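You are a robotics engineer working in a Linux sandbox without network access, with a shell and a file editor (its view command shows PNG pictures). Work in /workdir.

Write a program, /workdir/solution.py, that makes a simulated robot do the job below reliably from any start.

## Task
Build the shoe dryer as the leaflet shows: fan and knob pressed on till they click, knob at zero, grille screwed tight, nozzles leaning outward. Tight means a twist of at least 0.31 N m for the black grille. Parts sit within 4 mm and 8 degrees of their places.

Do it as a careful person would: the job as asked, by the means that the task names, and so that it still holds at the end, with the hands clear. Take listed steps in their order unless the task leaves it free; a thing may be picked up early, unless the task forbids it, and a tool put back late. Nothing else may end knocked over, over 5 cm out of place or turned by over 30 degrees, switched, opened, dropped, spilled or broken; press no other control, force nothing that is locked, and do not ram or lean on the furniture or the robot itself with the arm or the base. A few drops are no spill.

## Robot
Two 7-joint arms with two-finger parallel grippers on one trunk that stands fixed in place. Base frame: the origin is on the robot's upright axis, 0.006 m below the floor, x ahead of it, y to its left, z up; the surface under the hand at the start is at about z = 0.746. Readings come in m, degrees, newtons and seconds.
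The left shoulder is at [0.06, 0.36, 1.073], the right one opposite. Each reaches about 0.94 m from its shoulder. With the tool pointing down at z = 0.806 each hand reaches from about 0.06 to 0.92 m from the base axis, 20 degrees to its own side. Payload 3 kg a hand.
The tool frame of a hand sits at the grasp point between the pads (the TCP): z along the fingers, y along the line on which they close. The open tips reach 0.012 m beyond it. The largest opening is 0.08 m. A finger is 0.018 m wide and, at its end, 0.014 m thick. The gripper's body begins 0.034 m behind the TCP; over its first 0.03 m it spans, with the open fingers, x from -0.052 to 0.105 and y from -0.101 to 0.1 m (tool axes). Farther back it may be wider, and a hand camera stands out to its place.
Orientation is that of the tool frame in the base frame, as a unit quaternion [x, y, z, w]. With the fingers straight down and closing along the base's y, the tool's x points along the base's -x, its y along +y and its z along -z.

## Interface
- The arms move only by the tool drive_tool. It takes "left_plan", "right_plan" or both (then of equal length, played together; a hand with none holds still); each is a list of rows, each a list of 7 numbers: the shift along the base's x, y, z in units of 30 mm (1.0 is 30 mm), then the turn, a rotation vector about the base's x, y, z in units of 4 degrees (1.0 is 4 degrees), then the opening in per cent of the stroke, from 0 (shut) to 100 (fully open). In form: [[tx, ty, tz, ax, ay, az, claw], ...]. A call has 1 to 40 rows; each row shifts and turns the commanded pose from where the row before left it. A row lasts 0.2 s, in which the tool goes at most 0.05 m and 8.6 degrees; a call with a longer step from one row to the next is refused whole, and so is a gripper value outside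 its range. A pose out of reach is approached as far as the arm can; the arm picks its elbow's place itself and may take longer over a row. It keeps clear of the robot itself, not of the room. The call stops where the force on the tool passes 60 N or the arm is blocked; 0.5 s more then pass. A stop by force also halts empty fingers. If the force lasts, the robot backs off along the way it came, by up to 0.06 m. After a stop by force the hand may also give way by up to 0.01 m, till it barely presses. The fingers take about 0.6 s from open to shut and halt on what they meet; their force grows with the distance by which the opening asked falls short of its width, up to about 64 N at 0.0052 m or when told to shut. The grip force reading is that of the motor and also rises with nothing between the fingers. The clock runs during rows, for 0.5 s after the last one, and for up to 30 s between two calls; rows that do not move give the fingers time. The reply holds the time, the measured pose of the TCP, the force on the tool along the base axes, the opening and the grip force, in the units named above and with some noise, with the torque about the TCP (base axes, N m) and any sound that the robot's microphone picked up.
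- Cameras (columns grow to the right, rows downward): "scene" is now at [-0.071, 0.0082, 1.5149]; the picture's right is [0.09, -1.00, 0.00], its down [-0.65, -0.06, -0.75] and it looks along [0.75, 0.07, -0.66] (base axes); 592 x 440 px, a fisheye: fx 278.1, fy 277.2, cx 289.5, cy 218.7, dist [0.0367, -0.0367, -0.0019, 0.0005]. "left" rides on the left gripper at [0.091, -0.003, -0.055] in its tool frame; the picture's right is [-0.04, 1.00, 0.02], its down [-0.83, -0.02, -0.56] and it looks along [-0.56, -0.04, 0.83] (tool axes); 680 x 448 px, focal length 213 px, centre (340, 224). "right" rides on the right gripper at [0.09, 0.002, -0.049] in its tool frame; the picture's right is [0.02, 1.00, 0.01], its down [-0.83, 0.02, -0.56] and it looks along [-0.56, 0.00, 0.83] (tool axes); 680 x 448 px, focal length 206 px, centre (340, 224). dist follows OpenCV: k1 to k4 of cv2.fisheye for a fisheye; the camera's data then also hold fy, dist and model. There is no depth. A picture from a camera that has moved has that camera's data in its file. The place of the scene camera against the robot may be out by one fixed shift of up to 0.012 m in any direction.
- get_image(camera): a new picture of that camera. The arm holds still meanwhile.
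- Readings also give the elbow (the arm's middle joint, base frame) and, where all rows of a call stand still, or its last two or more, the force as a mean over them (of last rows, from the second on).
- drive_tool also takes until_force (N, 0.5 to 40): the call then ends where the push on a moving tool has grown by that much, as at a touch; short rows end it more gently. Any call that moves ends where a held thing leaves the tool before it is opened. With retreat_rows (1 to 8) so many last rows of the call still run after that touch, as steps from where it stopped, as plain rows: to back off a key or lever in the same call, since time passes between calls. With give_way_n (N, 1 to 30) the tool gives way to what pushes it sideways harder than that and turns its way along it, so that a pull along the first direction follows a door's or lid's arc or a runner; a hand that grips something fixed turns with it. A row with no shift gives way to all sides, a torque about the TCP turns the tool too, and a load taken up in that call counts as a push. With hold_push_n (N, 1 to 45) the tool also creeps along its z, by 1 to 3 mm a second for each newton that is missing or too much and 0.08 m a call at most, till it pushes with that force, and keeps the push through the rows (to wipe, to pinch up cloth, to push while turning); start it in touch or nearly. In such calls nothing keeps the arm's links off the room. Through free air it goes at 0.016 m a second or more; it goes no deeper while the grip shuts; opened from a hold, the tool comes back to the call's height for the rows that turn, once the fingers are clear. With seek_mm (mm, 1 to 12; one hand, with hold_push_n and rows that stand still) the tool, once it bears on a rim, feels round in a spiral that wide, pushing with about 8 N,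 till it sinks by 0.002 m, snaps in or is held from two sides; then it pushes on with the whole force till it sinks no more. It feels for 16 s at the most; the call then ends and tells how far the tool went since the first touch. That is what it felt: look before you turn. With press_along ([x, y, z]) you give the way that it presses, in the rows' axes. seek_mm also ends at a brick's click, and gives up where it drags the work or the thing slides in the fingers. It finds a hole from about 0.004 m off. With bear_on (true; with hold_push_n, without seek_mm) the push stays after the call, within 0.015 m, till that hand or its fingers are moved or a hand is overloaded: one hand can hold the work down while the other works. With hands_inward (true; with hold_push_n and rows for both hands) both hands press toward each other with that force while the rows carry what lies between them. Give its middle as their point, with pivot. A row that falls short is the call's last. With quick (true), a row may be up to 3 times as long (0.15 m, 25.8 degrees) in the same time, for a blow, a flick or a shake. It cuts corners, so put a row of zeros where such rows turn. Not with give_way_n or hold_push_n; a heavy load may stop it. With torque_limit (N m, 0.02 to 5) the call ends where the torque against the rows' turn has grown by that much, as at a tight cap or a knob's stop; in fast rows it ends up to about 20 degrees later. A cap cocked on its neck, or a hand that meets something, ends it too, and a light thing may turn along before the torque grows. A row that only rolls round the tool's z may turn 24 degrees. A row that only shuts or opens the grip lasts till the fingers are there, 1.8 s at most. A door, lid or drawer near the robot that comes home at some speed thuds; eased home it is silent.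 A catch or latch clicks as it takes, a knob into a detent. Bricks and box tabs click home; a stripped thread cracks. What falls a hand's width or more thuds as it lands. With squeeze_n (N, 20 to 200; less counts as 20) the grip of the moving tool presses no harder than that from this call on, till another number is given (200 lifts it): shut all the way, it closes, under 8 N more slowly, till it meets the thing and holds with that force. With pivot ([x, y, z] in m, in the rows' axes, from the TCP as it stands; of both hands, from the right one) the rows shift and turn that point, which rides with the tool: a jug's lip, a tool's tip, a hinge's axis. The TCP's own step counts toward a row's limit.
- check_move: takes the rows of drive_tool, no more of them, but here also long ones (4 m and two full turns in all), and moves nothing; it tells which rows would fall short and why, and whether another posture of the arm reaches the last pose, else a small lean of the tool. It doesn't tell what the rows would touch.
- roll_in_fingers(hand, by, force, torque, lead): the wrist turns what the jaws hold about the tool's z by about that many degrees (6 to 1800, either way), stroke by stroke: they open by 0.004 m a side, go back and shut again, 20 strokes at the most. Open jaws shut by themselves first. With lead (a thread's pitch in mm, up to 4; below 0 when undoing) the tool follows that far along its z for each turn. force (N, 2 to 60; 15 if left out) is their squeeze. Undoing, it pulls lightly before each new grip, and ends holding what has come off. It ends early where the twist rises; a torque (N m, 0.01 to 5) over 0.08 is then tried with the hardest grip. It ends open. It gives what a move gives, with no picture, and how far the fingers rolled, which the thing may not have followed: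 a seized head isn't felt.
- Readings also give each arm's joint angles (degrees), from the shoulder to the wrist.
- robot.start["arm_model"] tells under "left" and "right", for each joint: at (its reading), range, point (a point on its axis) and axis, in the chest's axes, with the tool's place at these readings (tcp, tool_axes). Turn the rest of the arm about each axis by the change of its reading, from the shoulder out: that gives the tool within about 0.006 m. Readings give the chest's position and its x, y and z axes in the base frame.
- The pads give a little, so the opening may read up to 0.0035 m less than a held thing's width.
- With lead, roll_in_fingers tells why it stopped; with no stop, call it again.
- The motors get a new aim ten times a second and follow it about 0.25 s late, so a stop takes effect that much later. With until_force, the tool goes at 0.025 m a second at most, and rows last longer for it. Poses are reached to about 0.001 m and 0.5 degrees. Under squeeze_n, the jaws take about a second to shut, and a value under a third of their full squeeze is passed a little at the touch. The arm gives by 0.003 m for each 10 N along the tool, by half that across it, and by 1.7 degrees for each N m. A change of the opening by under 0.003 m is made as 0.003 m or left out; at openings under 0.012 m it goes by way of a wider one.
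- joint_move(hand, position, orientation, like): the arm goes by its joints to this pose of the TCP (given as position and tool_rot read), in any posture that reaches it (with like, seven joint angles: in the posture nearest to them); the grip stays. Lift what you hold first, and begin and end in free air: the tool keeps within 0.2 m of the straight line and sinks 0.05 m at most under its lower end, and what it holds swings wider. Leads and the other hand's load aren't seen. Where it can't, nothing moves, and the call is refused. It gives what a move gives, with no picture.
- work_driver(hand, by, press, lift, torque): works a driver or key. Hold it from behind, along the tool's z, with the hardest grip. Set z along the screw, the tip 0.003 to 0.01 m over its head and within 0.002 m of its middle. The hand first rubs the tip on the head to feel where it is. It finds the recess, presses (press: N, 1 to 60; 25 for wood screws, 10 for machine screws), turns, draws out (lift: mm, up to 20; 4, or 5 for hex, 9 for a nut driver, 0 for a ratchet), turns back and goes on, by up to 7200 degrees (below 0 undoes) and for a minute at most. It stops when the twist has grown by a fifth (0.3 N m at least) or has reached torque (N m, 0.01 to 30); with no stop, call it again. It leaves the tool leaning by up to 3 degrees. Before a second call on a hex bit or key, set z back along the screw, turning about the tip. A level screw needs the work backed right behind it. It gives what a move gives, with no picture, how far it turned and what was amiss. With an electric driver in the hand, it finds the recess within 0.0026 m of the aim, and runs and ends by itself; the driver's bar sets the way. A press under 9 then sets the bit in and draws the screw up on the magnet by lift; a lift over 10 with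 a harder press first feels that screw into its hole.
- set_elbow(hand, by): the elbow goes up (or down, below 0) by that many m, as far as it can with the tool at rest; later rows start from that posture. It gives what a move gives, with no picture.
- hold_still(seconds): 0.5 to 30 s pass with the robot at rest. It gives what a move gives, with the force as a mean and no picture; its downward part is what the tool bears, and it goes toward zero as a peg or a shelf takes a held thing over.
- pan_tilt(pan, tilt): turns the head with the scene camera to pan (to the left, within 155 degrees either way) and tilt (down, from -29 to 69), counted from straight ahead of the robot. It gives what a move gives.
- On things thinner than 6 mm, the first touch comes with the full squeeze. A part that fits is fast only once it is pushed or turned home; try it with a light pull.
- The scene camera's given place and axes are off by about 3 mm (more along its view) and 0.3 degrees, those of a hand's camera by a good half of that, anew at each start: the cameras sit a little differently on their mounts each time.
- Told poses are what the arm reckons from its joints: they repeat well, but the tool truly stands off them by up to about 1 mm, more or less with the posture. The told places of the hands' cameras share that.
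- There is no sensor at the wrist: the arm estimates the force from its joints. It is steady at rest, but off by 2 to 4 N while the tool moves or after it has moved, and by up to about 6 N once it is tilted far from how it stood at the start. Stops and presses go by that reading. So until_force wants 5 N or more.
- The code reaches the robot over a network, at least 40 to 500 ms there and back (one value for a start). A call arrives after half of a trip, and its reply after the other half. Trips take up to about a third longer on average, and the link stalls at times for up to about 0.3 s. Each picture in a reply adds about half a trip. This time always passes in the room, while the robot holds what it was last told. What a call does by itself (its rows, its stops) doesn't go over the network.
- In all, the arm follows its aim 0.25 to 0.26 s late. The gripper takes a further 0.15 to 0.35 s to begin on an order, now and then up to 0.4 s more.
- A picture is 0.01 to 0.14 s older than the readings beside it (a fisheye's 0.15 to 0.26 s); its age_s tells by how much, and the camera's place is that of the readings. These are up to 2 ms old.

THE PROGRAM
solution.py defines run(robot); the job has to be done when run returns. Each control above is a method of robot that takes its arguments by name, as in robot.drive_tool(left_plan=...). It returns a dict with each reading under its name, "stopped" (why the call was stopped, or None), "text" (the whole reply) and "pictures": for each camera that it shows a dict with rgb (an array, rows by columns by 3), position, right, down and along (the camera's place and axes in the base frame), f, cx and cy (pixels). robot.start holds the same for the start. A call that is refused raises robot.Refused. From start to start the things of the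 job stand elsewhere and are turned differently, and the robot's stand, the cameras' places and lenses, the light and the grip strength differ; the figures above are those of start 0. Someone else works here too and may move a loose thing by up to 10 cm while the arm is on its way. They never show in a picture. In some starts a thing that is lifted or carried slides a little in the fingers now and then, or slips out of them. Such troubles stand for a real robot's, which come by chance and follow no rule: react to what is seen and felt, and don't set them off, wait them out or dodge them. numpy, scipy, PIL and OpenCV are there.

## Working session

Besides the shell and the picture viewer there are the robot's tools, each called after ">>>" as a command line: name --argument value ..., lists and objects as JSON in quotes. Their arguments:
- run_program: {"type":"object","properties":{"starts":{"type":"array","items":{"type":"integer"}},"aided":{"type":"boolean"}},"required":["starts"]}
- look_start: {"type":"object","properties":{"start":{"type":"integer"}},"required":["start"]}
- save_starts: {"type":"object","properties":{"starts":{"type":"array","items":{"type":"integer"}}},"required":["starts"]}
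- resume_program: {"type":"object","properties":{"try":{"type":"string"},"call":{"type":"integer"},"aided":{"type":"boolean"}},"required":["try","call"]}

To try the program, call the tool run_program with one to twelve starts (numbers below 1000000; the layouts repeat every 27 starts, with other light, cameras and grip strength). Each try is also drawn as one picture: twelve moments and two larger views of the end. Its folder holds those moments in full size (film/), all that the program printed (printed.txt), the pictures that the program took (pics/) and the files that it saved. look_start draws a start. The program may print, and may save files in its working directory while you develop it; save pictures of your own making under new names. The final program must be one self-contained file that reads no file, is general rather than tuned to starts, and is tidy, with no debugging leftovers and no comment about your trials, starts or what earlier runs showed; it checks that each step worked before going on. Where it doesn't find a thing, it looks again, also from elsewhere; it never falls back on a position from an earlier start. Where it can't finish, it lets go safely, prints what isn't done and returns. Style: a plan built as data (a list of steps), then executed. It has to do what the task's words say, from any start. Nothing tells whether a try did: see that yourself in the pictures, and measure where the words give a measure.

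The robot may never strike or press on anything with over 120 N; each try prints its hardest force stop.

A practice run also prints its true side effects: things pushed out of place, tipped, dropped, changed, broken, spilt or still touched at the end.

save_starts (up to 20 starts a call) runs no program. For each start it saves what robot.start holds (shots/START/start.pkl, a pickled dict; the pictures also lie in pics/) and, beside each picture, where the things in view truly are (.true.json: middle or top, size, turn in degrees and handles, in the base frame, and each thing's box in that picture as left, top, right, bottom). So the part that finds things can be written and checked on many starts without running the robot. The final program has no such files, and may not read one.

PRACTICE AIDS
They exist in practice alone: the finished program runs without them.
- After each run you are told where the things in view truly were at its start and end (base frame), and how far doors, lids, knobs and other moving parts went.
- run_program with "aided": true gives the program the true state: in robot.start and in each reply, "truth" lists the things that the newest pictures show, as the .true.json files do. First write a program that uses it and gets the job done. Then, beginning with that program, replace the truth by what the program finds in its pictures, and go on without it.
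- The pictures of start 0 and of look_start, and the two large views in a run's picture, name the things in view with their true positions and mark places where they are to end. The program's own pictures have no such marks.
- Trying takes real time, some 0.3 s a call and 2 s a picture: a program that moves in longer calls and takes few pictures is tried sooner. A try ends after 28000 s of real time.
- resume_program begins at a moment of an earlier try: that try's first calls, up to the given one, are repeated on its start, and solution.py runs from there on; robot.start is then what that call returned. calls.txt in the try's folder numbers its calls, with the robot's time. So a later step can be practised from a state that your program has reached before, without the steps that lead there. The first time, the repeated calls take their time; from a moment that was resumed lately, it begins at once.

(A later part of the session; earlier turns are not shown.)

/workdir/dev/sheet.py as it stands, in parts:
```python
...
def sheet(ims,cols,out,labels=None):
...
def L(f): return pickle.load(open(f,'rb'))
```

```bash
cd /workdir; ls runs
```

```text
002_start1
004_start0
005_start0
006_start9
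007_start19
008_start21
009_start21
010_start21
011_start21
012_start12
012_start16
012_start2
012_start23
012_start24
012_start4
012_start5
012_start8
012_start9
```

```bash
cd /workdir; ls; ls dev runs | head -80; cat solution.py; cat dev/fitlib.py
```

```text
dev
pics
runs
shots
solution.py
start0
view
dev:
am21.py
base9.pkl
cam.py
exp0.py
fitbase.py
fitlib.py
fitnoz.py
fitparts.py
kin.py
lib0.py
sheet.py
t1.py
truths.py

runs:
002_start1
004_start0
005_start0
006_start9
007_start19
008_start21
009_start21
010_start21
011_start21
012_start12
012_start16
012_start2
012_start23
012_start24
012_start4
012_start5
012_start8
012_start9
import numpy as np, pickle, cv2
from scipy.spatial.transform import Rotation as Rot
DOWN=Rot.from_quat([0,1,0,0])
def Rz(a): return Rot.from_euler('z',a,degrees=True)
def Ry(a): return Rot.from_euler('y',a,degrees=True)
def Rx(a): return Rot.from_euler('x',a,degrees=True)
class Bot:
    def __init__(s,robot):
        s.r=robot; s.last=robot.start; s.claw={h:100*min(1,robot.start[h+'_gripper_width']/.08) for h in('left','right')}; s.n=0
        s.truth={}
    def pose(s,h): return np.array(s.last[h+'_position']),Rot.from_quat(s.last[h+'_tool_rot'])
    def rows(s,h,p,R,step=.04,turn=8,claw=None):
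        p0,R0=s.pose(h); d=np.array(p)-p0; w=(R*R0.inv()).as_rotvec(degrees=True)
        n=int(max(1,np.ceil(np.linalg.norm(d)/step),np.ceil(np.linalg.norm(w)/turn)))
        if claw is not None: s.claw[h]=claw
        return [[*map(float,d/n/.03),*map(float,w/n/4),float(s.claw[h])]]*n
    def drive(s,h,rows,**k):
        s.last=s.r.drive_tool(**{h+'_plan':rows},**k); return s.last
    def move(s,h,p,R=None,step=.04,turn=8,claw=None,**k):
        if R is None: R=s.pose(h)[1]
        rows=s.rows(h,p,R,step,turn,claw)
        for i in range(0,len(rows),40):
            o=s.drive(h,rows[i:i+40],**k)
            if o['stopped']: print('STOP',o['stopped']); break
        return o
    def shot(s,c,name=None):
        o=s.r.get_image(camera=c); p=o['pictures'][c]
        s.n+=1
        pickle.dump(dict(p,truth=o.get('truth'),state={k:v for k,v in s.last.items() if k not in('pictures','truth','arm_model')}),open(f'{name or s.n}_{c}.pkl','wb'))
        return p
    def look(s,h,target,R,dist):
        cam=np.array([.09,0,-.052]); al=np.array([-.56,0,.83])
        return s.move(h,np.array(target)-R.apply(cam+al*dist),R)
class Arm:
    def __init__(self, model, chest):
        self.at = np.radians(model["at"]); self.low, self.high = np.radians(model["range"]).T
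        self.point = np.array(model["point"])@chest[:3,:3].T+chest[:3,3]
        self.axis = np.array(model["axis"])@chest[:3,:3].T
        self.axis /= np.linalg.norm(self.axis,axis=1,keepdims=True)
        T=np.eye(4); T[:3,:3]=Rot.from_matrix(np.array(model['tool_axes']).T).as_matrix(); T[:3,3]=model['tcp']; self.tool=chest@T
        self.K=np.zeros((7,4,4))
        for K,a,p in zip(self.K,self.axis,self.point):
            K[:3,:3]=np.cross(np.eye(3),a); K[:3,3]=np.cross(p,a)
        self.K2=self.K@self.K
    def links(self,q):
        d=(q-self.at)[...,None,None]
        M=np.eye(4)+np.sin(d)*self.K+(1-np.cos(d))*self.K2
        for j in range(1,7): M[...,j,:,:]=M[...,j-1,:,:]@M[...,j,:,:]
        return M
    def fk(self,q): return self.links(q)[...,6,:,:]@self.tool
    def ik(self,T):
        n=len(T); q=np.tile(np.radians([0,20,0,100,0,60,-45]),(n,1)); free=[0,1,3,4,5,6]
        d=T[:,:3,3]-.2*T[:,:3,2]-self.point[0]; q[:,0]=np.arctan2(d[:,1],d[:,0])*self.axis[0,2]
        rel=self.fk(q)[:,:3,:3].transpose(0,2,1)@T[:,:3,:3]
        q[:,6]+=np.arctan2(rel[:,1,0]-rel[:,0,1],rel[:,0,0]+rel[:,1,1])*np.sign(self.axis[6]@self.tool[:3,2])
        for it in range(20):
            M=self.links(q); F=M[:,6]@self.tool
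            e=np.concatenate([T[:,:3,3]-F[:,:3,3],.15*np.cross(F[:,:3,:3],T[:,:3,:3],axis=1).sum(2)],1)
            a=np.einsum('njab,jb->nja',M[...,:3,:3],self.axis); p=np.einsum('njab,jb->nja',M[...,:3,:3],self.point)+M[...,:3,3]
            J=np.concatenate([np.cross(a,F[:,None,:3,3]-p),.3*a],2)[:,free]
            s=np.linalg.solve(J@J.transpose(0,2,1)+2e-4*np.eye(6),J@e[...,None])[...,0]
            q[:,free]+=s/np.maximum(1,abs(s).max(1,keepdims=True)/.5)
            q[:,3]=np.maximum(q[:,3],np.radians(32))
        mid=(self.low+self.high)/2; q=(q-mid+np.pi)%(2*np.pi)-np.pi+mid
        ok=(np.linalg.norm(e,axis=1)<5e-4)&(q>self.low+.05).all(1)&(q<self.high-.05).all(1)
        return q,ok
def arms(start):
    C=np.eye(4); C[:3,:3]=np.array(start['chest axes']).T; C[:3,3]=start['chest position']
    return {h:Arm(start['arm_model'][h],C) for h in('left','right')}
def TT(p,R):
    T=np.eye(4); T[:3,:3]=R.as_matrix(); T[:3,3]=p; return T
class X(Bot):
    def __init__(s,robot):
        super().__init__(robot); s.A=arms(robot.start) if 'arm_model' in robot.start else None
    def say(s,h,tag):
        o=s.last
        extra=[l for l in o['text'].split('\n') if not l.startswith(('time_s','left_','right_','chest','head')) and 'joints allow' not in l]
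        p,R=s.pose(h)
        print(tag,'t%.0f'%o['time_s'],np.round((p-getattr(s,'ref',0))*1000,1),(R*DOWN.inv()).as_rotvec(degrees=True).round(1),'F',o[h+'_contact_force'],'T',o[h+'_torque'],'w',o[h+'_gripper_width'],o[h+'_gripper_force'],extra)
    def grip(s,h,c,**k):
        s.claw[h]=c; return s.drive(h,[[0,0,0,0,0,0,c]],**k)
    def still(s,h,n=3,**k): return s.drive(h,[[0,0,0,0,0,0,s.claw[h]]]*n,**k)
    def find(s,h,name,near=None):
        T=s.r.get_image(camera=h)['truth']
        return min([t for t in T if name in t['name']],key=lambda t:0 if near is None else np.linalg.norm(np.array(t['centre'][:2])-near[:2]))
    def jm(s,h,p,R):
        q,ok=s.A[h].ik(TT(p,R)[None])
        s.last=s.r.joint_move(hand=h,position=list(map(float,p)),orientation=R.as_quat().tolist(),like=np.degrees(q[0]).tolist())
    def pick(s,h,name,near,depth,yaw,op,off=0,hi=1.0):
        R=Rz(yaw)*DOWN
        s.jm(h,[*near,hi],R); s.claw[h]=op
        for z in(.02,.02):
            t=s.find(h,name,near)
            p=np.array([*t['centre'][:2],t['centre'][2]+t['size'][2]/2-depth])+Rz(t['yaw']).apply([off,0,0])
            s.move(h,p+[0,0,z+depth],R)
        s.move(h,p,R,step=.01); s.grip(h,0); s.move(h,[*p[:2],hi],R); s.say(h,'picked '+name)
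        return t
    def over(s,h,loc,dz,yaw,hi=1.0):
        R=Rz(yaw)*DOWN
        for k in range(3):
            if k or not hasattr(s,'B'): s.B=s.find(h,'base')
            B=s.B; sc=B['size'][0]/.24
            p=np.array([*B['centre'][:2],B['foot_top_z'][0]])+Rz(B['yaw']).apply(np.array(loc)/1000*sc)+[0,0,dz]
            if k==0: s.jm(h,[*p[:2],hi],R)
            else: s.move(h,p+[0,0,.04 if k==1 else .03],R)
        s.ref=p; return p,R
    def tell(s,h,name):
        t=s.find(h,name,s.ref); B=s.find(h,'base'); sc=B['size'][0]/.24
        print('   TRUE',name,(Rz(-B['yaw']).apply(np.array([*t['centre'][:2],t['foot_top_z'][0]])-[*B['centre'][:2],B['foot_top_z'][0]])*1000/sc).round(1),t['yaw']-B['yaw'],t['tilt'],'base',B['centre'],B['yaw'],{k:v for k,v in t.items() if k not in('name','centre','size','yaw','tilt','foot_top_z','box')})
    def leave(s,h,op,hi=1.0):
        s.grip(h,op); p,R=s.pose(h); s.move(h,[*p[:2],hi],R); s.say(h,'left')
def run(robot):
    b=X(robot)
    B=[t for t in robot.start['truth'] if 'base' in t['name']][0]; xb,yb=B['centre'][:2]
    def go(h,p,R):
        p=np.array(p,float); S=b.A[h].point[0]
        for k in range(30):
            q,ok=b.A[h].ik(TT(p,R)[None])
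            if ok[0] and q[0,3]>np.radians(45): break
            p[:2]+=(S[:2]-p[:2])*.02
        try: b.jm(h,p,R)
        except robot.Refused as e: print('refused',h,p,e)
    for h,s in(('left',1),('right',-1)):
        go(h,[.56,s*.22,1.12],DOWN)
    for h in('left','right'): b.shot(h,'O')
    go('right',[.36,-.33,1.1],DOWN)
    for h,s in(('left',1),('right',-1)):
        for n,dx,dy,z,yaw,tilt in [('E',0,.12,.28,60,0),('A',-.08,.33,.28,0,0),('B',.05,.42,.28,-80,0),('C',.06,.16,.26,-140,0),('D',-.05,.08,.24,-30,25)]:
            go(h,[xb+dx,yb+s*dy,.74+z],Rz(s*yaw)*Ry(tilt)*DOWN); b.shot(h,n)
        go(h,[.36,s*.36,1.1],DOWN)
    robot.pan_tilt(pan=float(np.degrees(np.arctan2(yb,xb))),tilt=45)
    b.shot('scene','S')
"""dev: parametric shape fitting"""
import os, numpy as np, cv2, pickle
from scipy.spatial.transform import Rotation as Rot
def pose(p=(0,0,0),w=(0,0,0)):
    T=np.eye(4); T[:3,:3]=cv2.Rodrigues(np.radians(np.array(w,float)))[0]; T[:3,3]=p; return T
inv=np.linalg.inv
def ap(T,X): return X@T[:3,:3].T+T[:3,3]
def circle(r,z,n=32,at=(0,0)):
    a=np.arange(n)*2*np.pi/n
    r=r*(1+(np.pi/n)**2/3)
    return np.stack([at[0]+r*np.cos(a),at[1]+r*np.sin(a),np.full(n,z)],1)
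def octagon(a,b,c,z,at=(0,0)):
    q=[(a,b-c),(a-c,b),(c-a,b),(-a,b-c),(-a,c-b),(c-a,-b),(a-c,-b),(a,c-b)]
    return np.array([(x+at[0],y+at[1],z) for x,y in q],float)
def rounded(a,b,r,z,n=5):
    out=[]
    for k,(sx,sy) in enumerate([(1,1),(-1,1),(-1,-1),(1,-1)]):
        for t in (k+np.linspace(0,1,n))*np.pi/2: out.append((sx*(a-r)+r*np.cos(t),sy*(b-r)+r*np.sin(t),z))
    return np.array(out)
def loft(rings,caps=(1,1)):
    n=len(rings[0]); V=np.concatenate(rings); T=[]
    for k in range(len(rings)-1):
        for i in range(n):
            a,b=k*n+i,k*n+(i+1)%n
            T+=[(a,b,b+n),(a,b+n,a+n)]
    e=len(V)-n
    for i in range(1,n-1):
        if caps[0]: T.append((0,i+1,i))
        if caps[1]: T.append((e,e+i,e+i+1))
    return V,np.array(T)
class Shape:
    def __init__(s,pieces,hide=()):
        o=np.cumsum([0]+[len(v) for v,_ in pieces])
        s.V=np.concatenate([v for v,_ in pieces])/1000; s.T=np.concatenate([t+k for (_,t),k in zip(pieces,o)])
        tri=s.V[s.T]; N=np.cross(tri[:,1]-tri[:,0],tri[:,2]-tri[:,0]); N/=np.linalg.norm(N,axis=1,keepdims=True)+1e-18
        d={}
        for f,t in enumerate(s.T.tolist()):
            for i in range(3): d.setdefault(tuple(sorted((t[i],t[i-1]))),[]).append(f)
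        E=np.array(list(d)); F=np.array([(v[0],v[-1]) for v in d.values()])
        c=(N[F[:,0]]*N[F[:,1]]).sum(1); sharp=(c<.8)|(F[:,0]==F[:,1]); k=sharp|(c<.9999)
        s.E=E[k]; s.N=N[F[k]]; s.sharp=sharp[k]; s.tri=tri
class View:
    def __init__(s,f):
        p=pickle.load(open(f,'rb')); s.p=p; s.rgb=p['rgb']; s.f=p['f']; s.c=np.array([p['cx']-.5,p['cy']-.5])
        s.cam=f.split('_')[-1][:-4]; s.name=f.split('/')[-1][:-4]
        s.T=np.eye(4); s.T[:3,:3]=Rot.from_matrix(np.array([p['right'],p['down'],p['along']]).T).as_matrix(); s.T[:3,3]=p['position']
        s.img=cv2.GaussianBlur((s.rgb.astype(np.float32)/255)**float(os.environ.get('GAM',2.2)),(0,0),.6)
        st=p['state']; s.tool={}; s.width={}
        for h in('left','right'):
            T=np.eye(4); T[:3,:3]=Rot.from_quat(st[h+'_tool_rot']).as_matrix(); T[:3,3]=st[h+'_position']; s.tool[h]=T; s.width[h]=st[h+'_gripper_width']
        s.occ=np.concatenate([ap(inv(s.T)@s.tool[h],hand_tris(s.width[h])) for h in s.tool])
    def px(s,X): return s.c+s.f*X[...,:2]/np.maximum(X[...,2:],1e-3)
def rect(x0,x1,y0,y1,z): return np.array([(x1,y1,z),(x0,y1,z),(x0,y0,z),(x1,y0,z)],float)
def hand_tris(w):
    h=w*500
    V,T=loft([rect(-13,13,h+8,h+29,-38),rect(-12,12,h+12,h+28,-20),rect(-11,11,h+4,h+18,-8),rect(-11,11,h-1,h+18,-7),rect(-11,11,h-1,h+16,14)])
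    B,S=loft([rect(-22,22,-102,102,-70),rect(-20,20,-102,102,-33)])
    return np.concatenate([V[T],(V*[-1,-1,1])[T],B[S]])/1000
def hidden(X,tri,eps=.0012):
    det=np.linalg.det(tri); tri=tri[det<-1e-14]
    if not len(tri) or not len(X): return np.zeros(len(X),bool)
    M=inv(tri).astype(np.float32)
    X=(X*(1-eps/np.linalg.norm(X,axis=1,keepdims=True))).astype(np.float32)
    a,b,c=(X@M[:,:,k].T for k in range(3))
    return ((a>0)&(b>0)&(c>0)&(a+b+c>1)).any(1)
def samples(sh,C,v,step=2.5,occ=None):
    V=ap(C,sh.V); a,b=V[sh.E[:,0]],V[sh.E[:,1]]
    fr=np.einsum('ekj,ej->ek',sh.N@C[:3,:3].T,a)<0
    k=np.flatnonzero(((fr[:,0]!=fr[:,1])|(sh.sharp&fr[:,0]))&(a[:,2]>.01)&(b[:,2]>.01))
    Ln=np.minimum(np.linalg.norm(v.px(a[k])-v.px(b[k]),axis=1),600); cs=np.cumsum(Ln)
    u=np.arange(step/2,cs[-1],step); j=np.searchsorted(cs,u); t=1-(cs[j]-u)/Ln[j]; e=k[j]
    X=a[e]+(b[e]-a[e])*t[:,None]; uv=v.px(X)
    d=v.px(b[e])-v.px(a[e]); n=d[:,::-1]*[1,-1]/np.linalg.norm(d,axis=1,keepdims=True)
    ok=(uv>4).all(1)&(uv<[675,443]).all(1)
    tris=[V[sh.T],v.occ]+([occ] if occ is not None else [])
    ok[ok]=~hidden(X[ok],np.concatenate(tris))
    return e[ok],t[ok],uv[ok],n[ok]
def search(v,uv,n,reach):
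    s=np.arange(-reach-1,reach+1.01,.5)
    P=(uv[:,None]+n[:,None]*s[None,:,None]).astype(np.float32); tg=n[:,None,::-1]*[1,-1]
    I=sum(cv2.remap(v.img,(P+k*tg).astype(np.float32),None,cv2.INTER_CUBIC) for k in(-1,0,1))/3
    G=np.linalg.norm(I[:,2:]-I[:,:-2],axis=2)
    l,m,r=G[:,:-2],G[:,1:-1],G[:,2:]; s=s[2:-2]
    sc=np.where((m>=l)&(m>r),np.sqrt(m),0)*np.exp(-.5*(s/reach*1.3)**2)
    j=sc.argmax(1); i=np.arange(len(j)); l,m,r=l[i,j],m[i,j],r[i,j]
    off=s[j]+.25*(r-l)/np.maximum(2*m-l-r,1e-6)*(sc[i,j]>0)
    return off,np.clip((m/(I.mean((1,2))+1e-3)**(1-.5/float(os.environ.get('GAM',2.2)))/2/float(os.environ.get('GAM',2.2))-.008)/.04,0,1)*(sc[i,j]>0)
def fit(build,place,P,S,views,reaches=(6,4,3,2,2,1.5,1.5,1.5),shapekeys=()):
    P=dict(P); P0=dict(P); keys=list(S)
    for reach in reaches:
        sh=Shape(build(P)); A=[];B=[];Wt=[]
        Q={k:dict(P,**{k:P[k]+1e-3}) for k in keys}
        VV={k:np.concatenate([v for v,_ in build(Q[k])])/1000 if k in shapekeys else sh.V for k in keys}
        for v in views:
            e,t,uv,n=samples(sh,place(P,v),v)
            if not len(e): continue
            off,w=search(v,uv,n,reach)
            J=[]
            for k in keys:
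                V=VV[k]; X=V[sh.E[e,0]]*(1-t[:,None])+V[sh.E[e,1]]*t[:,None]
                J.append(((v.px(ap(place(Q[k],v),X))-uv)*n).sum(1)/1e-3)
            A.append(np.array(J).T);B.append(off);Wt.append(w)
        A=np.concatenate(A);B=np.concatenate(B);W0=np.concatenate(Wt); d=np.zeros(len(keys)); pr=np.array([S[k]**-2. for k in keys]); x=np.array([P[k]-P0[k] for k in keys])
        for it in range(6):
            r=B-A@d; W=W0/(1+(r/(reach*(.6 if it<2 else .3)))**2)**2
            H=A.T@(A*W[:,None])+np.diag(pr); d=np.linalg.solve(H,A.T@(W*B)-pr*x)
        for k,dd in zip(keys,d): P[k]+=dd
    sd=np.sqrt(np.diag(inv(H)))
    print('n',len(B),'med res',np.median(abs(r[W0>.3])))
    print(' '.join(f'{k}={P[k]:.2f}({q:.2f})' for k,q in zip(keys,sd)))
    return P
def overlay(sh,C,v,z=3,pad=12,size=None):
    e,t,uv,n=samples(sh,C,v,2)
    lo=np.maximum(uv.min(0)-pad,0).astype(int); hi=(uv.max(0)+pad).astype(int)
    if size: z=size/max(hi-lo)
    m=cv2.resize((255*(v.rgb[lo[1]:hi[1],lo[0]:hi[0]]/255.)**.6).astype(np.uint8),None,fx=z,fy=z,interpolation=cv2.INTER_CUBIC)
    for q in (uv-lo+.5)*z-.5: cv2.circle(m,tuple(np.round(q).astype(int).tolist()),0 if z<2.5 else 1,(255,0,0),-1)
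    return m
def tw(P,n): return pose([P.get(n+k,0)/1000 for k in'xyz'],[P.get(n+k,0) for k in'abc'])
def six(n,a,b): return {**{n+k:a for k in'xyz'},**{n+k:b for k in'abc'}}
def rectify(v,C,c,half,res):
    g=np.arange(-half,half+1e-9,res); X=np.stack([*np.meshgrid(g,-g),np.zeros((len(g),)*2)],-1)+c
    return cv2.remap(v.rgb.astype(np.float32),v.px(ap(C,X/1000)).astype(np.float32),None,cv2.INTER_CUBIC)
```

```bash
cd /workdir; cat dev/cam.py dev/sheet.py dev/lib0.py dev/kin.py dev/truths.py
```

```text
import numpy as np, cv2, pickle
def ray(p,uv):
    uv=np.atleast_2d(np.array(uv,float))
    x=(uv[:,0]-p['cx'])/p['f']; y=(uv[:,1]-p['cy'])/p.get('fy',p['f'])
    if p.get('model')=='fisheye':
        r=np.hypot(x,y)+1e-12; th=r.copy(); k=p['dist']
        for _ in range(10): th=r/(1+k[0]*th**2+k[1]*th**4+k[2]*th**6+k[3]*th**8)
        d=np.stack([x/r*np.sin(th),y/r*np.sin(th),np.cos(th)],1)
    else: d=np.stack([x,y,np.ones_like(x)],1)
    d=d@np.array([p['right'],p['down'],p['along']])
    return d/np.linalg.norm(d,axis=1,keepdims=True)
def tri(obs):
    A=np.zeros((3,3));b=np.zeros(3)
    for p,uv in obs:
        d=ray(p,uv)[0]; M=np.eye(3)-np.outer(d,d); A+=M; b+=M@p['position']
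    return np.linalg.solve(A,b)
def proj(p,X):
    X=np.asarray(X,float)
    c=(X-p['position'])@np.array([p['right'],p['down'],p['along']]).T
    if p.get('model')=='fisheye':
        r=np.hypot(c[...,0],c[...,1])+1e-12; th=np.arctan2(r,c[...,2]);k=p['dist']
        s=th*(1+k[0]*th**2+k[1]*th**4+k[2]*th**6+k[3]*th**8)/r
    else: s=1/np.maximum(c[...,2],1e-4)
    return np.stack([p['cx']+p['f']*c[...,0]*s,p['cy']+p.get('fy',p['f'])*c[...,1]*s],-1)
def onz(p,uv,z):
    d=ray(p,uv); return p['position']+d*((z-p['position'][2])/d[:,2:])
import sys,pickle,numpy as np,cv2
def sheet(ims,cols,out,labels=None):
    h=max(i.shape[0] for i in ims); w=max(i.shape[1] for i in ims)
    rows=(len(ims)+cols-1)//cols
    W=np.zeros((rows*h,cols*w,3),np.uint8)
    for k,m in enumerate(ims):
        if m.ndim==2: m=np.dstack([m]*3)
        y,x=k//cols*h,k%cols*w
        W[y:y+m.shape[0],x:x+m.shape[1]]=m
        if labels: cv2.putText(W,str(labels[k]),(x+3,y+14),0,.5,(255,255,0),1)
    cv2.imwrite('/workdir/view/'+out+'.png',W[...,::-1])
def up(m,s): return cv2.resize(m,None,fx=s,fy=s,interpolation=cv2.INTER_CUBIC)
def gam(m,g=.6): return (255*(m/255.)**g).astype(np.uint8)
def L(f): return pickle.load(open(f,'rb'))
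import numpy as np, pickle, cv2
from scipy.spatial.transform import Rotation as Rot
DOWN=Rot.from_quat([0,1,0,0])
def Rz(a): return Rot.from_euler('z',a,degrees=True)
def Ry(a): return Rot.from_euler('y',a,degrees=True)
def Rx(a): return Rot.from_euler('x',a,degrees=True)
class Bot:
    def __init__(s,robot):
        s.r=robot; s.last=robot.start; s.claw={h:100*min(1,robot.start[h+'_gripper_width']/.08) for h in('left','right')}; s.n=0
        s.truth={}
    def pose(s,h): return np.array(s.last[h+'_position']),Rot.from_quat(s.last[h+'_tool_rot'])
    def rows(s,h,p,R,step=.04,turn=8,claw=None):
        p0,R0=s.pose(h); d=np.array(p)-p0; w=(R*R0.inv()).as_rotvec(degrees=True)
        n=int(max(1,np.ceil(np.linalg.norm(d)/step),np.ceil(np.linalg.norm(w)/turn)))
        if claw is not None: s.claw[h]=claw
        return [[*map(float,d/n/.03),*map(float,w/n/4),float(s.claw[h])]]*n
    def drive(s,h,rows,**k):
        s.last=s.r.drive_tool(**{h+'_plan':rows},**k); return s.last
    def move(s,h,p,R=None,step=.04,turn=8,claw=None,**k):
        if R is None: R=s.pose(h)[1]
        rows=s.rows(h,p,R,step,turn,claw)
        for i in range(0,len(rows),40):
            o=s.drive(h,rows[i:i+40],**k)
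            if o['stopped']: print('STOP',o['stopped']); break
        return o
    def shot(s,c,name=None):
        o=s.r.get_image(camera=c); p=o['pictures'][c]
        s.n+=1
        pickle.dump(dict(p,truth=o.get('truth'),state={k:v for k,v in s.last.items() if k not in('pictures','truth','arm_model')}),open(f'{name or s.n}_{c}.pkl','wb'))
        return p
    def look(s,h,target,R,dist):
        cam=np.array([.09,0,-.052]); al=np.array([-.56,0,.83])
        return s.move(h,np.array(target)-R.apply(cam+al*dist),R)
class Arm:
    def __init__(self, model, chest):
        self.at = np.radians(model["at"]); self.low, self.high = np.radians(model["range"]).T
        self.point = np.array(model["point"])@chest[:3,:3].T+chest[:3,3]
        self.axis = np.array(model["axis"])@chest[:3,:3].T
        self.axis /= np.linalg.norm(self.axis,axis=1,keepdims=True)
        T=np.eye(4); T[:3,:3]=Rot.from_matrix(np.array(model['tool_axes']).T).as_matrix(); T[:3,3]=model['tcp']; self.tool=chest@T
        self.K=np.zeros((7,4,4))
        for K,a,p in zip(self.K,self.axis,self.point):
            K[:3,:3]=np.cross(np.eye(3),a); K[:3,3]=np.cross(p,a)
        self.K2=self.K@self.K
    def links(self,q):
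        d=(q-self.at)[...,None,None]
        M=np.eye(4)+np.sin(d)*self.K+(1-np.cos(d))*self.K2
        for j in range(1,7): M[...,j,:,:]=M[...,j-1,:,:]@M[...,j,:,:]
        return M
    def fk(self,q): return self.links(q)[...,6,:,:]@self.tool
    def ik(self,T):
        n=len(T); q=np.tile(np.radians([0,20,0,100,0,60,-45]),(n,1)); free=[0,1,3,4,5,6]
        d=T[:,:3,3]-.2*T[:,:3,2]-self.point[0]; q[:,0]=np.arctan2(d[:,1],d[:,0])*self.axis[0,2]
        rel=self.fk(q)[:,:3,:3].transpose(0,2,1)@T[:,:3,:3]
        q[:,6]+=np.arctan2(rel[:,1,0]-rel[:,0,1],rel[:,0,0]+rel[:,1,1])*np.sign(self.axis[6]@self.tool[:3,2])
        for it in range(20):
            M=self.links(q); F=M[:,6]@self.tool
            e=np.concatenate([T[:,:3,3]-F[:,:3,3],.15*np.cross(F[:,:3,:3],T[:,:3,:3],axis=1).sum(2)],1)
            a=np.einsum('njab,jb->nja',M[...,:3,:3],self.axis); p=np.einsum('njab,jb->nja',M[...,:3,:3],self.point)+M[...,:3,3]
            J=np.concatenate([np.cross(a,F[:,None,:3,3]-p),.3*a],2)[:,free]
            s=np.linalg.solve(J@J.transpose(0,2,1)+2e-4*np.eye(6),J@e[...,None])[...,0]
            q[:,free]+=s/np.maximum(1,abs(s).max(1,keepdims=True)/.5)
            q[:,3]=np.maximum(q[:,3],np.radians(32))
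        mid=(self.low+self.high)/2; q=(q-mid+np.pi)%(2*np.pi)-np.pi+mid
        ok=(np.linalg.norm(e,axis=1)<5e-4)&(q>self.low+.05).all(1)&(q<self.high-.05).all(1)
        return q,ok
def arms(start):
    C=np.eye(4); C[:3,:3]=np.array(start['chest axes']).T; C[:3,3]=start['chest position']
    return {h:Arm(start['arm_model'][h],C) for h in('left','right')}
def TT(p,R):
    T=np.eye(4); T[:3,:3]=R.as_matrix(); T[:3,3]=p; return T
import json,glob,sys
def truth(s):
    out={}
    for c in ('scene','left','right'):
        for t in json.load(open(f'/workdir/shots/{s}/pics/000_{c}.true.json'))['things']:
            out[(t['name'],tuple(t['centre']))]=t
    return [out[k] for k in sorted(out)]
if __name__=='__main__':
    for s in sys.argv[1:]:
        print('--',s)
        for t in truth(s):
            print(t['name'],t['centre'],t['size'],t['yaw'],t['tilt'],t['foot_top_z'],{k:v for k,v in t.items() if k not in('name','centre','size','yaw','tilt','foot_top_z','box')})
```

```bash
cd /workdir; cat dev/fitbase.py dev/fitnoz.py dev/fitparts.py; cd dev; python -c "
from sheet import *
for s in (2,23):
    n=['S_scene','O_left','O_right','E_left','A_left','B_left','E_right','A_right','B_right']
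    sheet([L(f'../runs/012_start{s}/{k}.pkl')['rgb'] for k in n],3,f'sv{s}',n)
"
```

```text
import sys,glob; sys.path.insert(0,'/workdir/dev')
from fitlib import *; from sheet import *
def build(P):
    g=type('o',(),P); D=g.deck
    out=[loft([rounded(g.a,g.b,g.r,g.z0,10),rounded(g.a,g.b,g.r,D,10),circle(g.wr,D,40),circle(g.wr,g.fz,40)]),loft([circle(g.mr,g.mz)],(0,1))]
    for sx in(1,-1):
        for sy in(1,-1):
            at=(sx*g.sx,sy*g.sy)
            out.append(loft([octagon(g.oa,g.ob,g.oc,D,at),octagon(g.oa,g.ob,g.oc,g.top,at),octagon(g.ia,g.ib,g.ic,g.top,at),octagon(g.ia,g.ib,g.ic,D-3,at)],(0,0)))
        out.append(loft([circle(g.hr,D,24,(sx*g.hx,0))],(0,1)))
    out.append(loft([circle(g.no,D,40),circle(g.no,g.nz,40),circle(g.ni,g.nz,40),circle(g.ni,D,40)],(0,0)))
    out.append(loft([circle(g.dr,D,12,(0,g.dy)),circle(g.dr,g.dz,12,(0,g.dy))],(0,1)))
    return [(v*g.s/100,t) for v,t in out]
sh=dict(b=110,r=14,z0=3,deck=60,sx=86,sy=76,oa=23.3,ob=18.3,oc=8,ia=19.4,ib=14.4,ic=6,hr=13,hx=86,no=49.5,nz=68,ni=46.5,wr=42,dr=3,dy=-83,dz=68,mr=17,mz=29.6,top=82,fz=26.5,s=95)
P=dict(sh,a=120,**six('p',0,0),**six('left',0,0),**six('right',0,0))
V=[View(f) for f in sorted(glob.glob('/workdir/runs/006_start9/base*.pkl'))]
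place=lambda P,v: inv(v.T@tw(P,v.cam))@pose([.632,.213,.749],[0,0,1])@tw(P,'p')
S={**six('p',3,1),**six('left',2,.3),**six('right',2,.3)}
P=fit(build,place,P,S,V,(3,2,1.5))
P=fit(build,place,P,{**S,**{k:3 for k in sh}},V,(1.5,1.5,1,1,1,1,1),sh)
pickle.dump(P,open('/workdir/dev/base9.pkl','wb'))
sheet([overlay(Shape(build(P)),place(P,v),v,size=900) for v in (V[0],V[-4])],2,'a')

V=[View(f'/workdir/runs/004_start0/{n}_left.pkl') for n in('basetop','baseobl','dialtop','dialobl','welltop','wellobl')]
for v in V: print([ (t['centre'],t['yaw']) for t in v.p['truth'] if t['name']=='shoe dryer base'])
place=lambda P,v: inv(v.T@tw(P,v.cam))@(pose([.605,.126,.746],[0,0,-1])@tw(P,'p') if 'base' in v.name else pose([.549,.141,.746],[0,0,-4])@tw(P,'q'))
P.update(s=97.7,**six('p',0,0),**six('q',0,0),**six('left',0,0))
S={**six('p',3,1),**six('q',3,1),**six('left',2,.3)}
P=fit(build,place,P,S,V,(12,10,8,8,6,6,5,4,3,2,1.5))
P=fit(build,place,P,{**S,**{k:3 for k in sh}},V,(1.5,1.5,1,1,1,1,1),sh)
sheet([overlay(Shape(build(P)),place(P,v),v,size=900) for v in (V[1],V[3])],2,'a')
import sys,glob; sys.path.insert(0,'/workdir/dev')
from fitlib import *; from sheet import *
ST=[(0,22,0,22,17),(1,33,6,20.5,17),(4,44,14,17,18),(10,56,24,13,20.5),(19,69,32,10,23),(29,82,36,7.5,23.3),(38,93,38,5.5,21),(43,99,40,4.5,17),(45.5,101.5,40,2.5,11)]
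def build(P):
    g=type('o',(),P)
    out=[loft([octagon(g.ia,g.ib,6,g.iz),octagon(g.ia,g.ib,6,0),octagon(g.oa,g.ob,g.oc,0),octagon(g.oa,g.ob,g.oc,g.oz)])]
    t=np.arange(20)*np.pi/10; R=[]
    for k,(x,z,an,a,b) in enumerate(ST):
        u=np.sign(np.cos(t))*abs(np.cos(t).round(9))**(g.e/100)*(a+P[f'a{k}'])+P[f'u{k}']; v=np.sign(np.sin(t))*abs(np.sin(t).round(9))**(g.e/100)*(b+P[f'b{k}']); an=np.radians(an)
        l=g.tip*(k>=7)
        R.append(np.stack([x+u*np.cos(an)+l*np.sin(an),v,z-u*np.sin(an)+l*np.cos(an)],1))
    return out+[loft(R)]
sh=dict(ia=19.4,ib=14.4,iz=20,oa=22,ob=17,oc=7.5,oz=22,e=60,tip=0,**{f'{c}{k}':0 for c in'abu' for k in range(len(ST))})
P=dict(sh,**six('p',0,0),**six('q',0,0),**six('n',0,0),**six('l0',0,0),**six('r0',0,0),**six('l9',0,0))
P.update(l0x=-.1,l0y=1,l0z=5.15,l9y=1.38,l9z=3,l9b=-.11,l9c=.29)
V0=[View(f'/workdir/runs/005_start0/noz_{n}.pkl') for n in['side0_right','side45_right','side90_right','side-45_right','side-90_right','under_right','held_left']]
V1=[View(f'/workdir/runs/004_start0/{n}_left.pkl') for n in['noztop','nozobl','knobobl','knobtop','filterobl','baseobl']]+[View('/workdir/runs/005_start0/noz_pre_left.pkl')]
V9=[View(f) for f in sorted(glob.glob('/workdir/runs/006_start9/lying*.pkl'))]
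sc=lambda s:np.diag([s,s,s,1])
def place(P,v):
    if v in V9: return inv(v.T@tw(P,'l9'))@pose([.587,.657,.766],[0,0,P['yy']])@pose(w=[0,-131,0])@tw(P,'q')@sc(.95)@pose([-.014,0,-.0515])
    if v in V1: return inv(v.T@tw(P,'l0'))@pose([.748,.327,.804],[0,0,-93])@tw(P,'n')@sc(.976)@pose([-.014,0,-.0515])
    return inv(v.T@tw(P,v.cam[0]+'0'))@v.tool['left']@pose(w=[0,180,0])@pose([-.014,0,-.0265],[0,0,0])@pose([.028,0,0],[0,0,180])@tw(P,'p')@sc(.976)@pose([-.014,0,-.0515])
P['yy']=82+180
rr=(12,10,8,6,4,3,2)
P=fit(build,place,P,{**six('p',3,3),**six('r0',3,.3)},V0,rr)
P=fit(build,place,P,six('n',3,3),V1,rr[2:])
P=fit(build,place,P,six('q',3,3),V9,rr)
S={**six('p',3,3),**six('r0',3,.3),**six('n',3,.02),**six('q',3,3),**{k:2 for k in sh},'e':20,'nc':2}
P=fit(build,place,P,S,V0+V1+V9,(5,4,3,3,2,2,1.5,1.5),sh)
for k,(x,z,an,a,b) in enumerate(ST):
    r=np.radians(an);u=P[f'u{k}'];l=P['tip']*(k>=7)
    print(f"({x+u*np.cos(r)+l*np.sin(r):.1f}, {z-u*np.sin(r)+l*np.cos(r):.1f}, {an}, {a+P[f'a{k}']:.1f}, {b+P[f'b{k}']:.1f}),",end=' ')
S_=Shape(build(P)); print(S_.V.min(0),S_.V.max(0))
sheet([overlay(S_,place(P,v),v,size=400) for v in (V0[0],V0[1],V0[5],V0[6],V1[1],V9[1],V9[2],V9[3])],4,'a')
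import sys,glob; sys.path.insert(0,'/workdir/dev')
from fitlib import *; from sheet import *
sc=lambda s:np.diag([s,s,s,1])
lathe=lambda pr,n=32,caps=(1,1):loft([circle(r,z,n) for r,z in pr],caps)
def O(P): return type('o',(),P)
def turn(pc,a): return ap(pose(w=[0,0,a]),pc[0]),pc[1]
def filt(P):
    g=O(P); return [lathe([(g.r,0),(g.r,g.h),(g.ri,g.h),(g.ri,g.h-.4),(g.pr,g.h-.4),(g.pr,g.top)],40)]
def grille(P):
    g=O(P); out=[lathe([(g.ri,g.h),(g.ri,0),(g.r,0),(g.r,g.h),(g.ri,g.h)],48,(0,0)),lathe([(g.hub,g.h-2),(g.hub,g.h)]),loft([rect(-g.a,g.a,-g.b,g.b,g.h),rect(-g.a,g.a,-g.b,g.b,g.top)])]
    for r in (g.r1,g.r2,g.r3): out.append(lathe([(r-g.w,g.h-g.t),(r+g.w,g.h-g.t),(r+g.w,g.h-g.d),(r-g.w,g.h-g.d),(r-g.w,g.h-g.t)],32,(0,0)))
    for k in range(12): out.append(turn(loft([rect(g.hub-1,g.ri+1,-g.sw,g.sw,g.h-g.st),rect(g.hub-1,g.ri+1,-g.sw,g.sw,g.h)]),30*k))
    return out
def fan(P):
    g=O(P); out=[lathe([(g.r,0),(g.r,g.h),(g.pr,g.h),(g.pr,g.top)])]
    for k in range(12):
        f=lambda z:np.array([(g.x1,g.y1+.8,z),(g.x0,g.y0+.8,z),(g.x0,g.y0-.8,z),(g.x1,g.y1-.8,z)])
        out.append(turn(loft([f(g.h),f(g.bz)]),30*k))
    return out
def knob(P):
    g=O(P); return [lathe([(g.r0,0),(g.r,g.top-1),(g.r-1,g.top)]),loft([rect(-g.w,g.w,g.y0,g.y1,g.top)],(0,1))]
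def cart(P):
    g=O(P); return [lathe([(g.r-g.c,0),(g.r,g.c),(g.r,g.top-g.c),(g.r-g.c,g.top)])]
def duct(P):
    g=O(P); return [loft([octagon(g.ia,g.ib,g.ic,g.top),octagon(g.ia,g.ib,g.ic,0),octagon(g.a,g.b,g.c,0),octagon(g.a,g.b,g.c,g.top),octagon(g.ia,g.ib,g.ic,g.top)],(0,0))]
C=dict(**six('l0',0,0),**six('r0',0,0)); C.update(l0x=-.1,l0y=1,l0z=5.15,r0x=1.5,r0y=-2,r0z=1)
ims=[]
R4='/workdir/runs/004_start0/';R5='/workdir/runs/005_start0/'
for name,build,sh,at,yaw,h,grip,st in [
 ('long',duct,dict(a=19,b=14,c=6,ia=16,ib=11,ic=4,top=140),(.724,-.1,.7537),145,'right',122,['ducttop_right','ductobl_right','basetop_left','baseobl_left']),
 ('cart',cart,dict(r=12.5,c=1,top=50),(.546,-.256,.7537),0,'right',44,['carttop_right','cartobl_right','basetop_left','fantop_right','fanobl_right']),
 ('fan',fan,dict(r=40,h=2,pr=9,top=27,x0=28,x1=39,y0=0,y1=3,bz=15),(.585,-.151,.7537),-95,'right',24,['fantop_right','fanobl_right','welltop_left','dialtop_left','dialobl_left']),
 ('filter',filt,dict(r=45.5,h=3,ri=42,pr=7.5,top=15),(.564,.471,.7535),0,'left',16,['filtertop_left','filterobl_left','grilletop_left','grilleobl_left','knobtop_left']),
 ('grille',grille,dict(r=53,ri=50,h=22,hub=14,a=22,b=6,top=34,r1=22,r2=31,r3=40,w=.9,t=2,d=0,sw=1.2,st=2),(.513,.366,.7505),63,'left',31,['grilletop_left','grilleobl_left','filtertop_left','filterobl_left','basetop_left']),
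 ('knob',knob,dict(r0=14,r=13.5,top=17,w=1,y0=3,y1=12),(.685,.492,.7535),46,None,0,['knobtop_left','knobobl_left','filtertop_left','filterobl_left','noztop_left','basetop_left'])]:
    V1=[View(R4+n+'.pkl') for n in st]+([View(R5+f'{name}_pre_{h}.pkl')] if h else [])
    V0=[View(f) for k in('held','side','under') for f in glob.glob(R5+f'{name}_{k}*.pkl')]
    def place(P,v):
        M=inv(v.T@tw(P,v.cam[0]+'0'))
        if v in V1: return M@pose(at,[0,-5*(name=='grille'),0])@pose(w=[0,0,yaw])@tw(P,'n')@sc(.976)
        return M@v.tool[h]@pose([0,0,grip/1000],[0,180,0])@pose(w=[0,0,-95*(name=='fan')])@tw(P,'p')@sc(.976)
    P=dict(sh,**C,**six('p',0,0),**six('n',0,0))
    S={**six('p',2,2),**six('n',1,.03 if name!='grille' else 1),'nc':2}
    if name=='long': S.update(six('r0',3,.3))
    print(name)
    import io,contextlib
    with contextlib.redirect_stdout(io.StringIO()): P=fit(build,place,P,S,V0+V1,(5,4,3,2,2))
    P=fit(build,place,P,{**S,**{k:2 for k in sh}},V0+V1,(3,2,2,2,1.5,1.5,1.5),sh)
    C={k:P[k] for k in C}
    ims+=[overlay(Shape(build(P)),place(P,v),v,size=420) for v in (V1[1],(V0+V1)[0])]
sheet(ims,4,'a')
```

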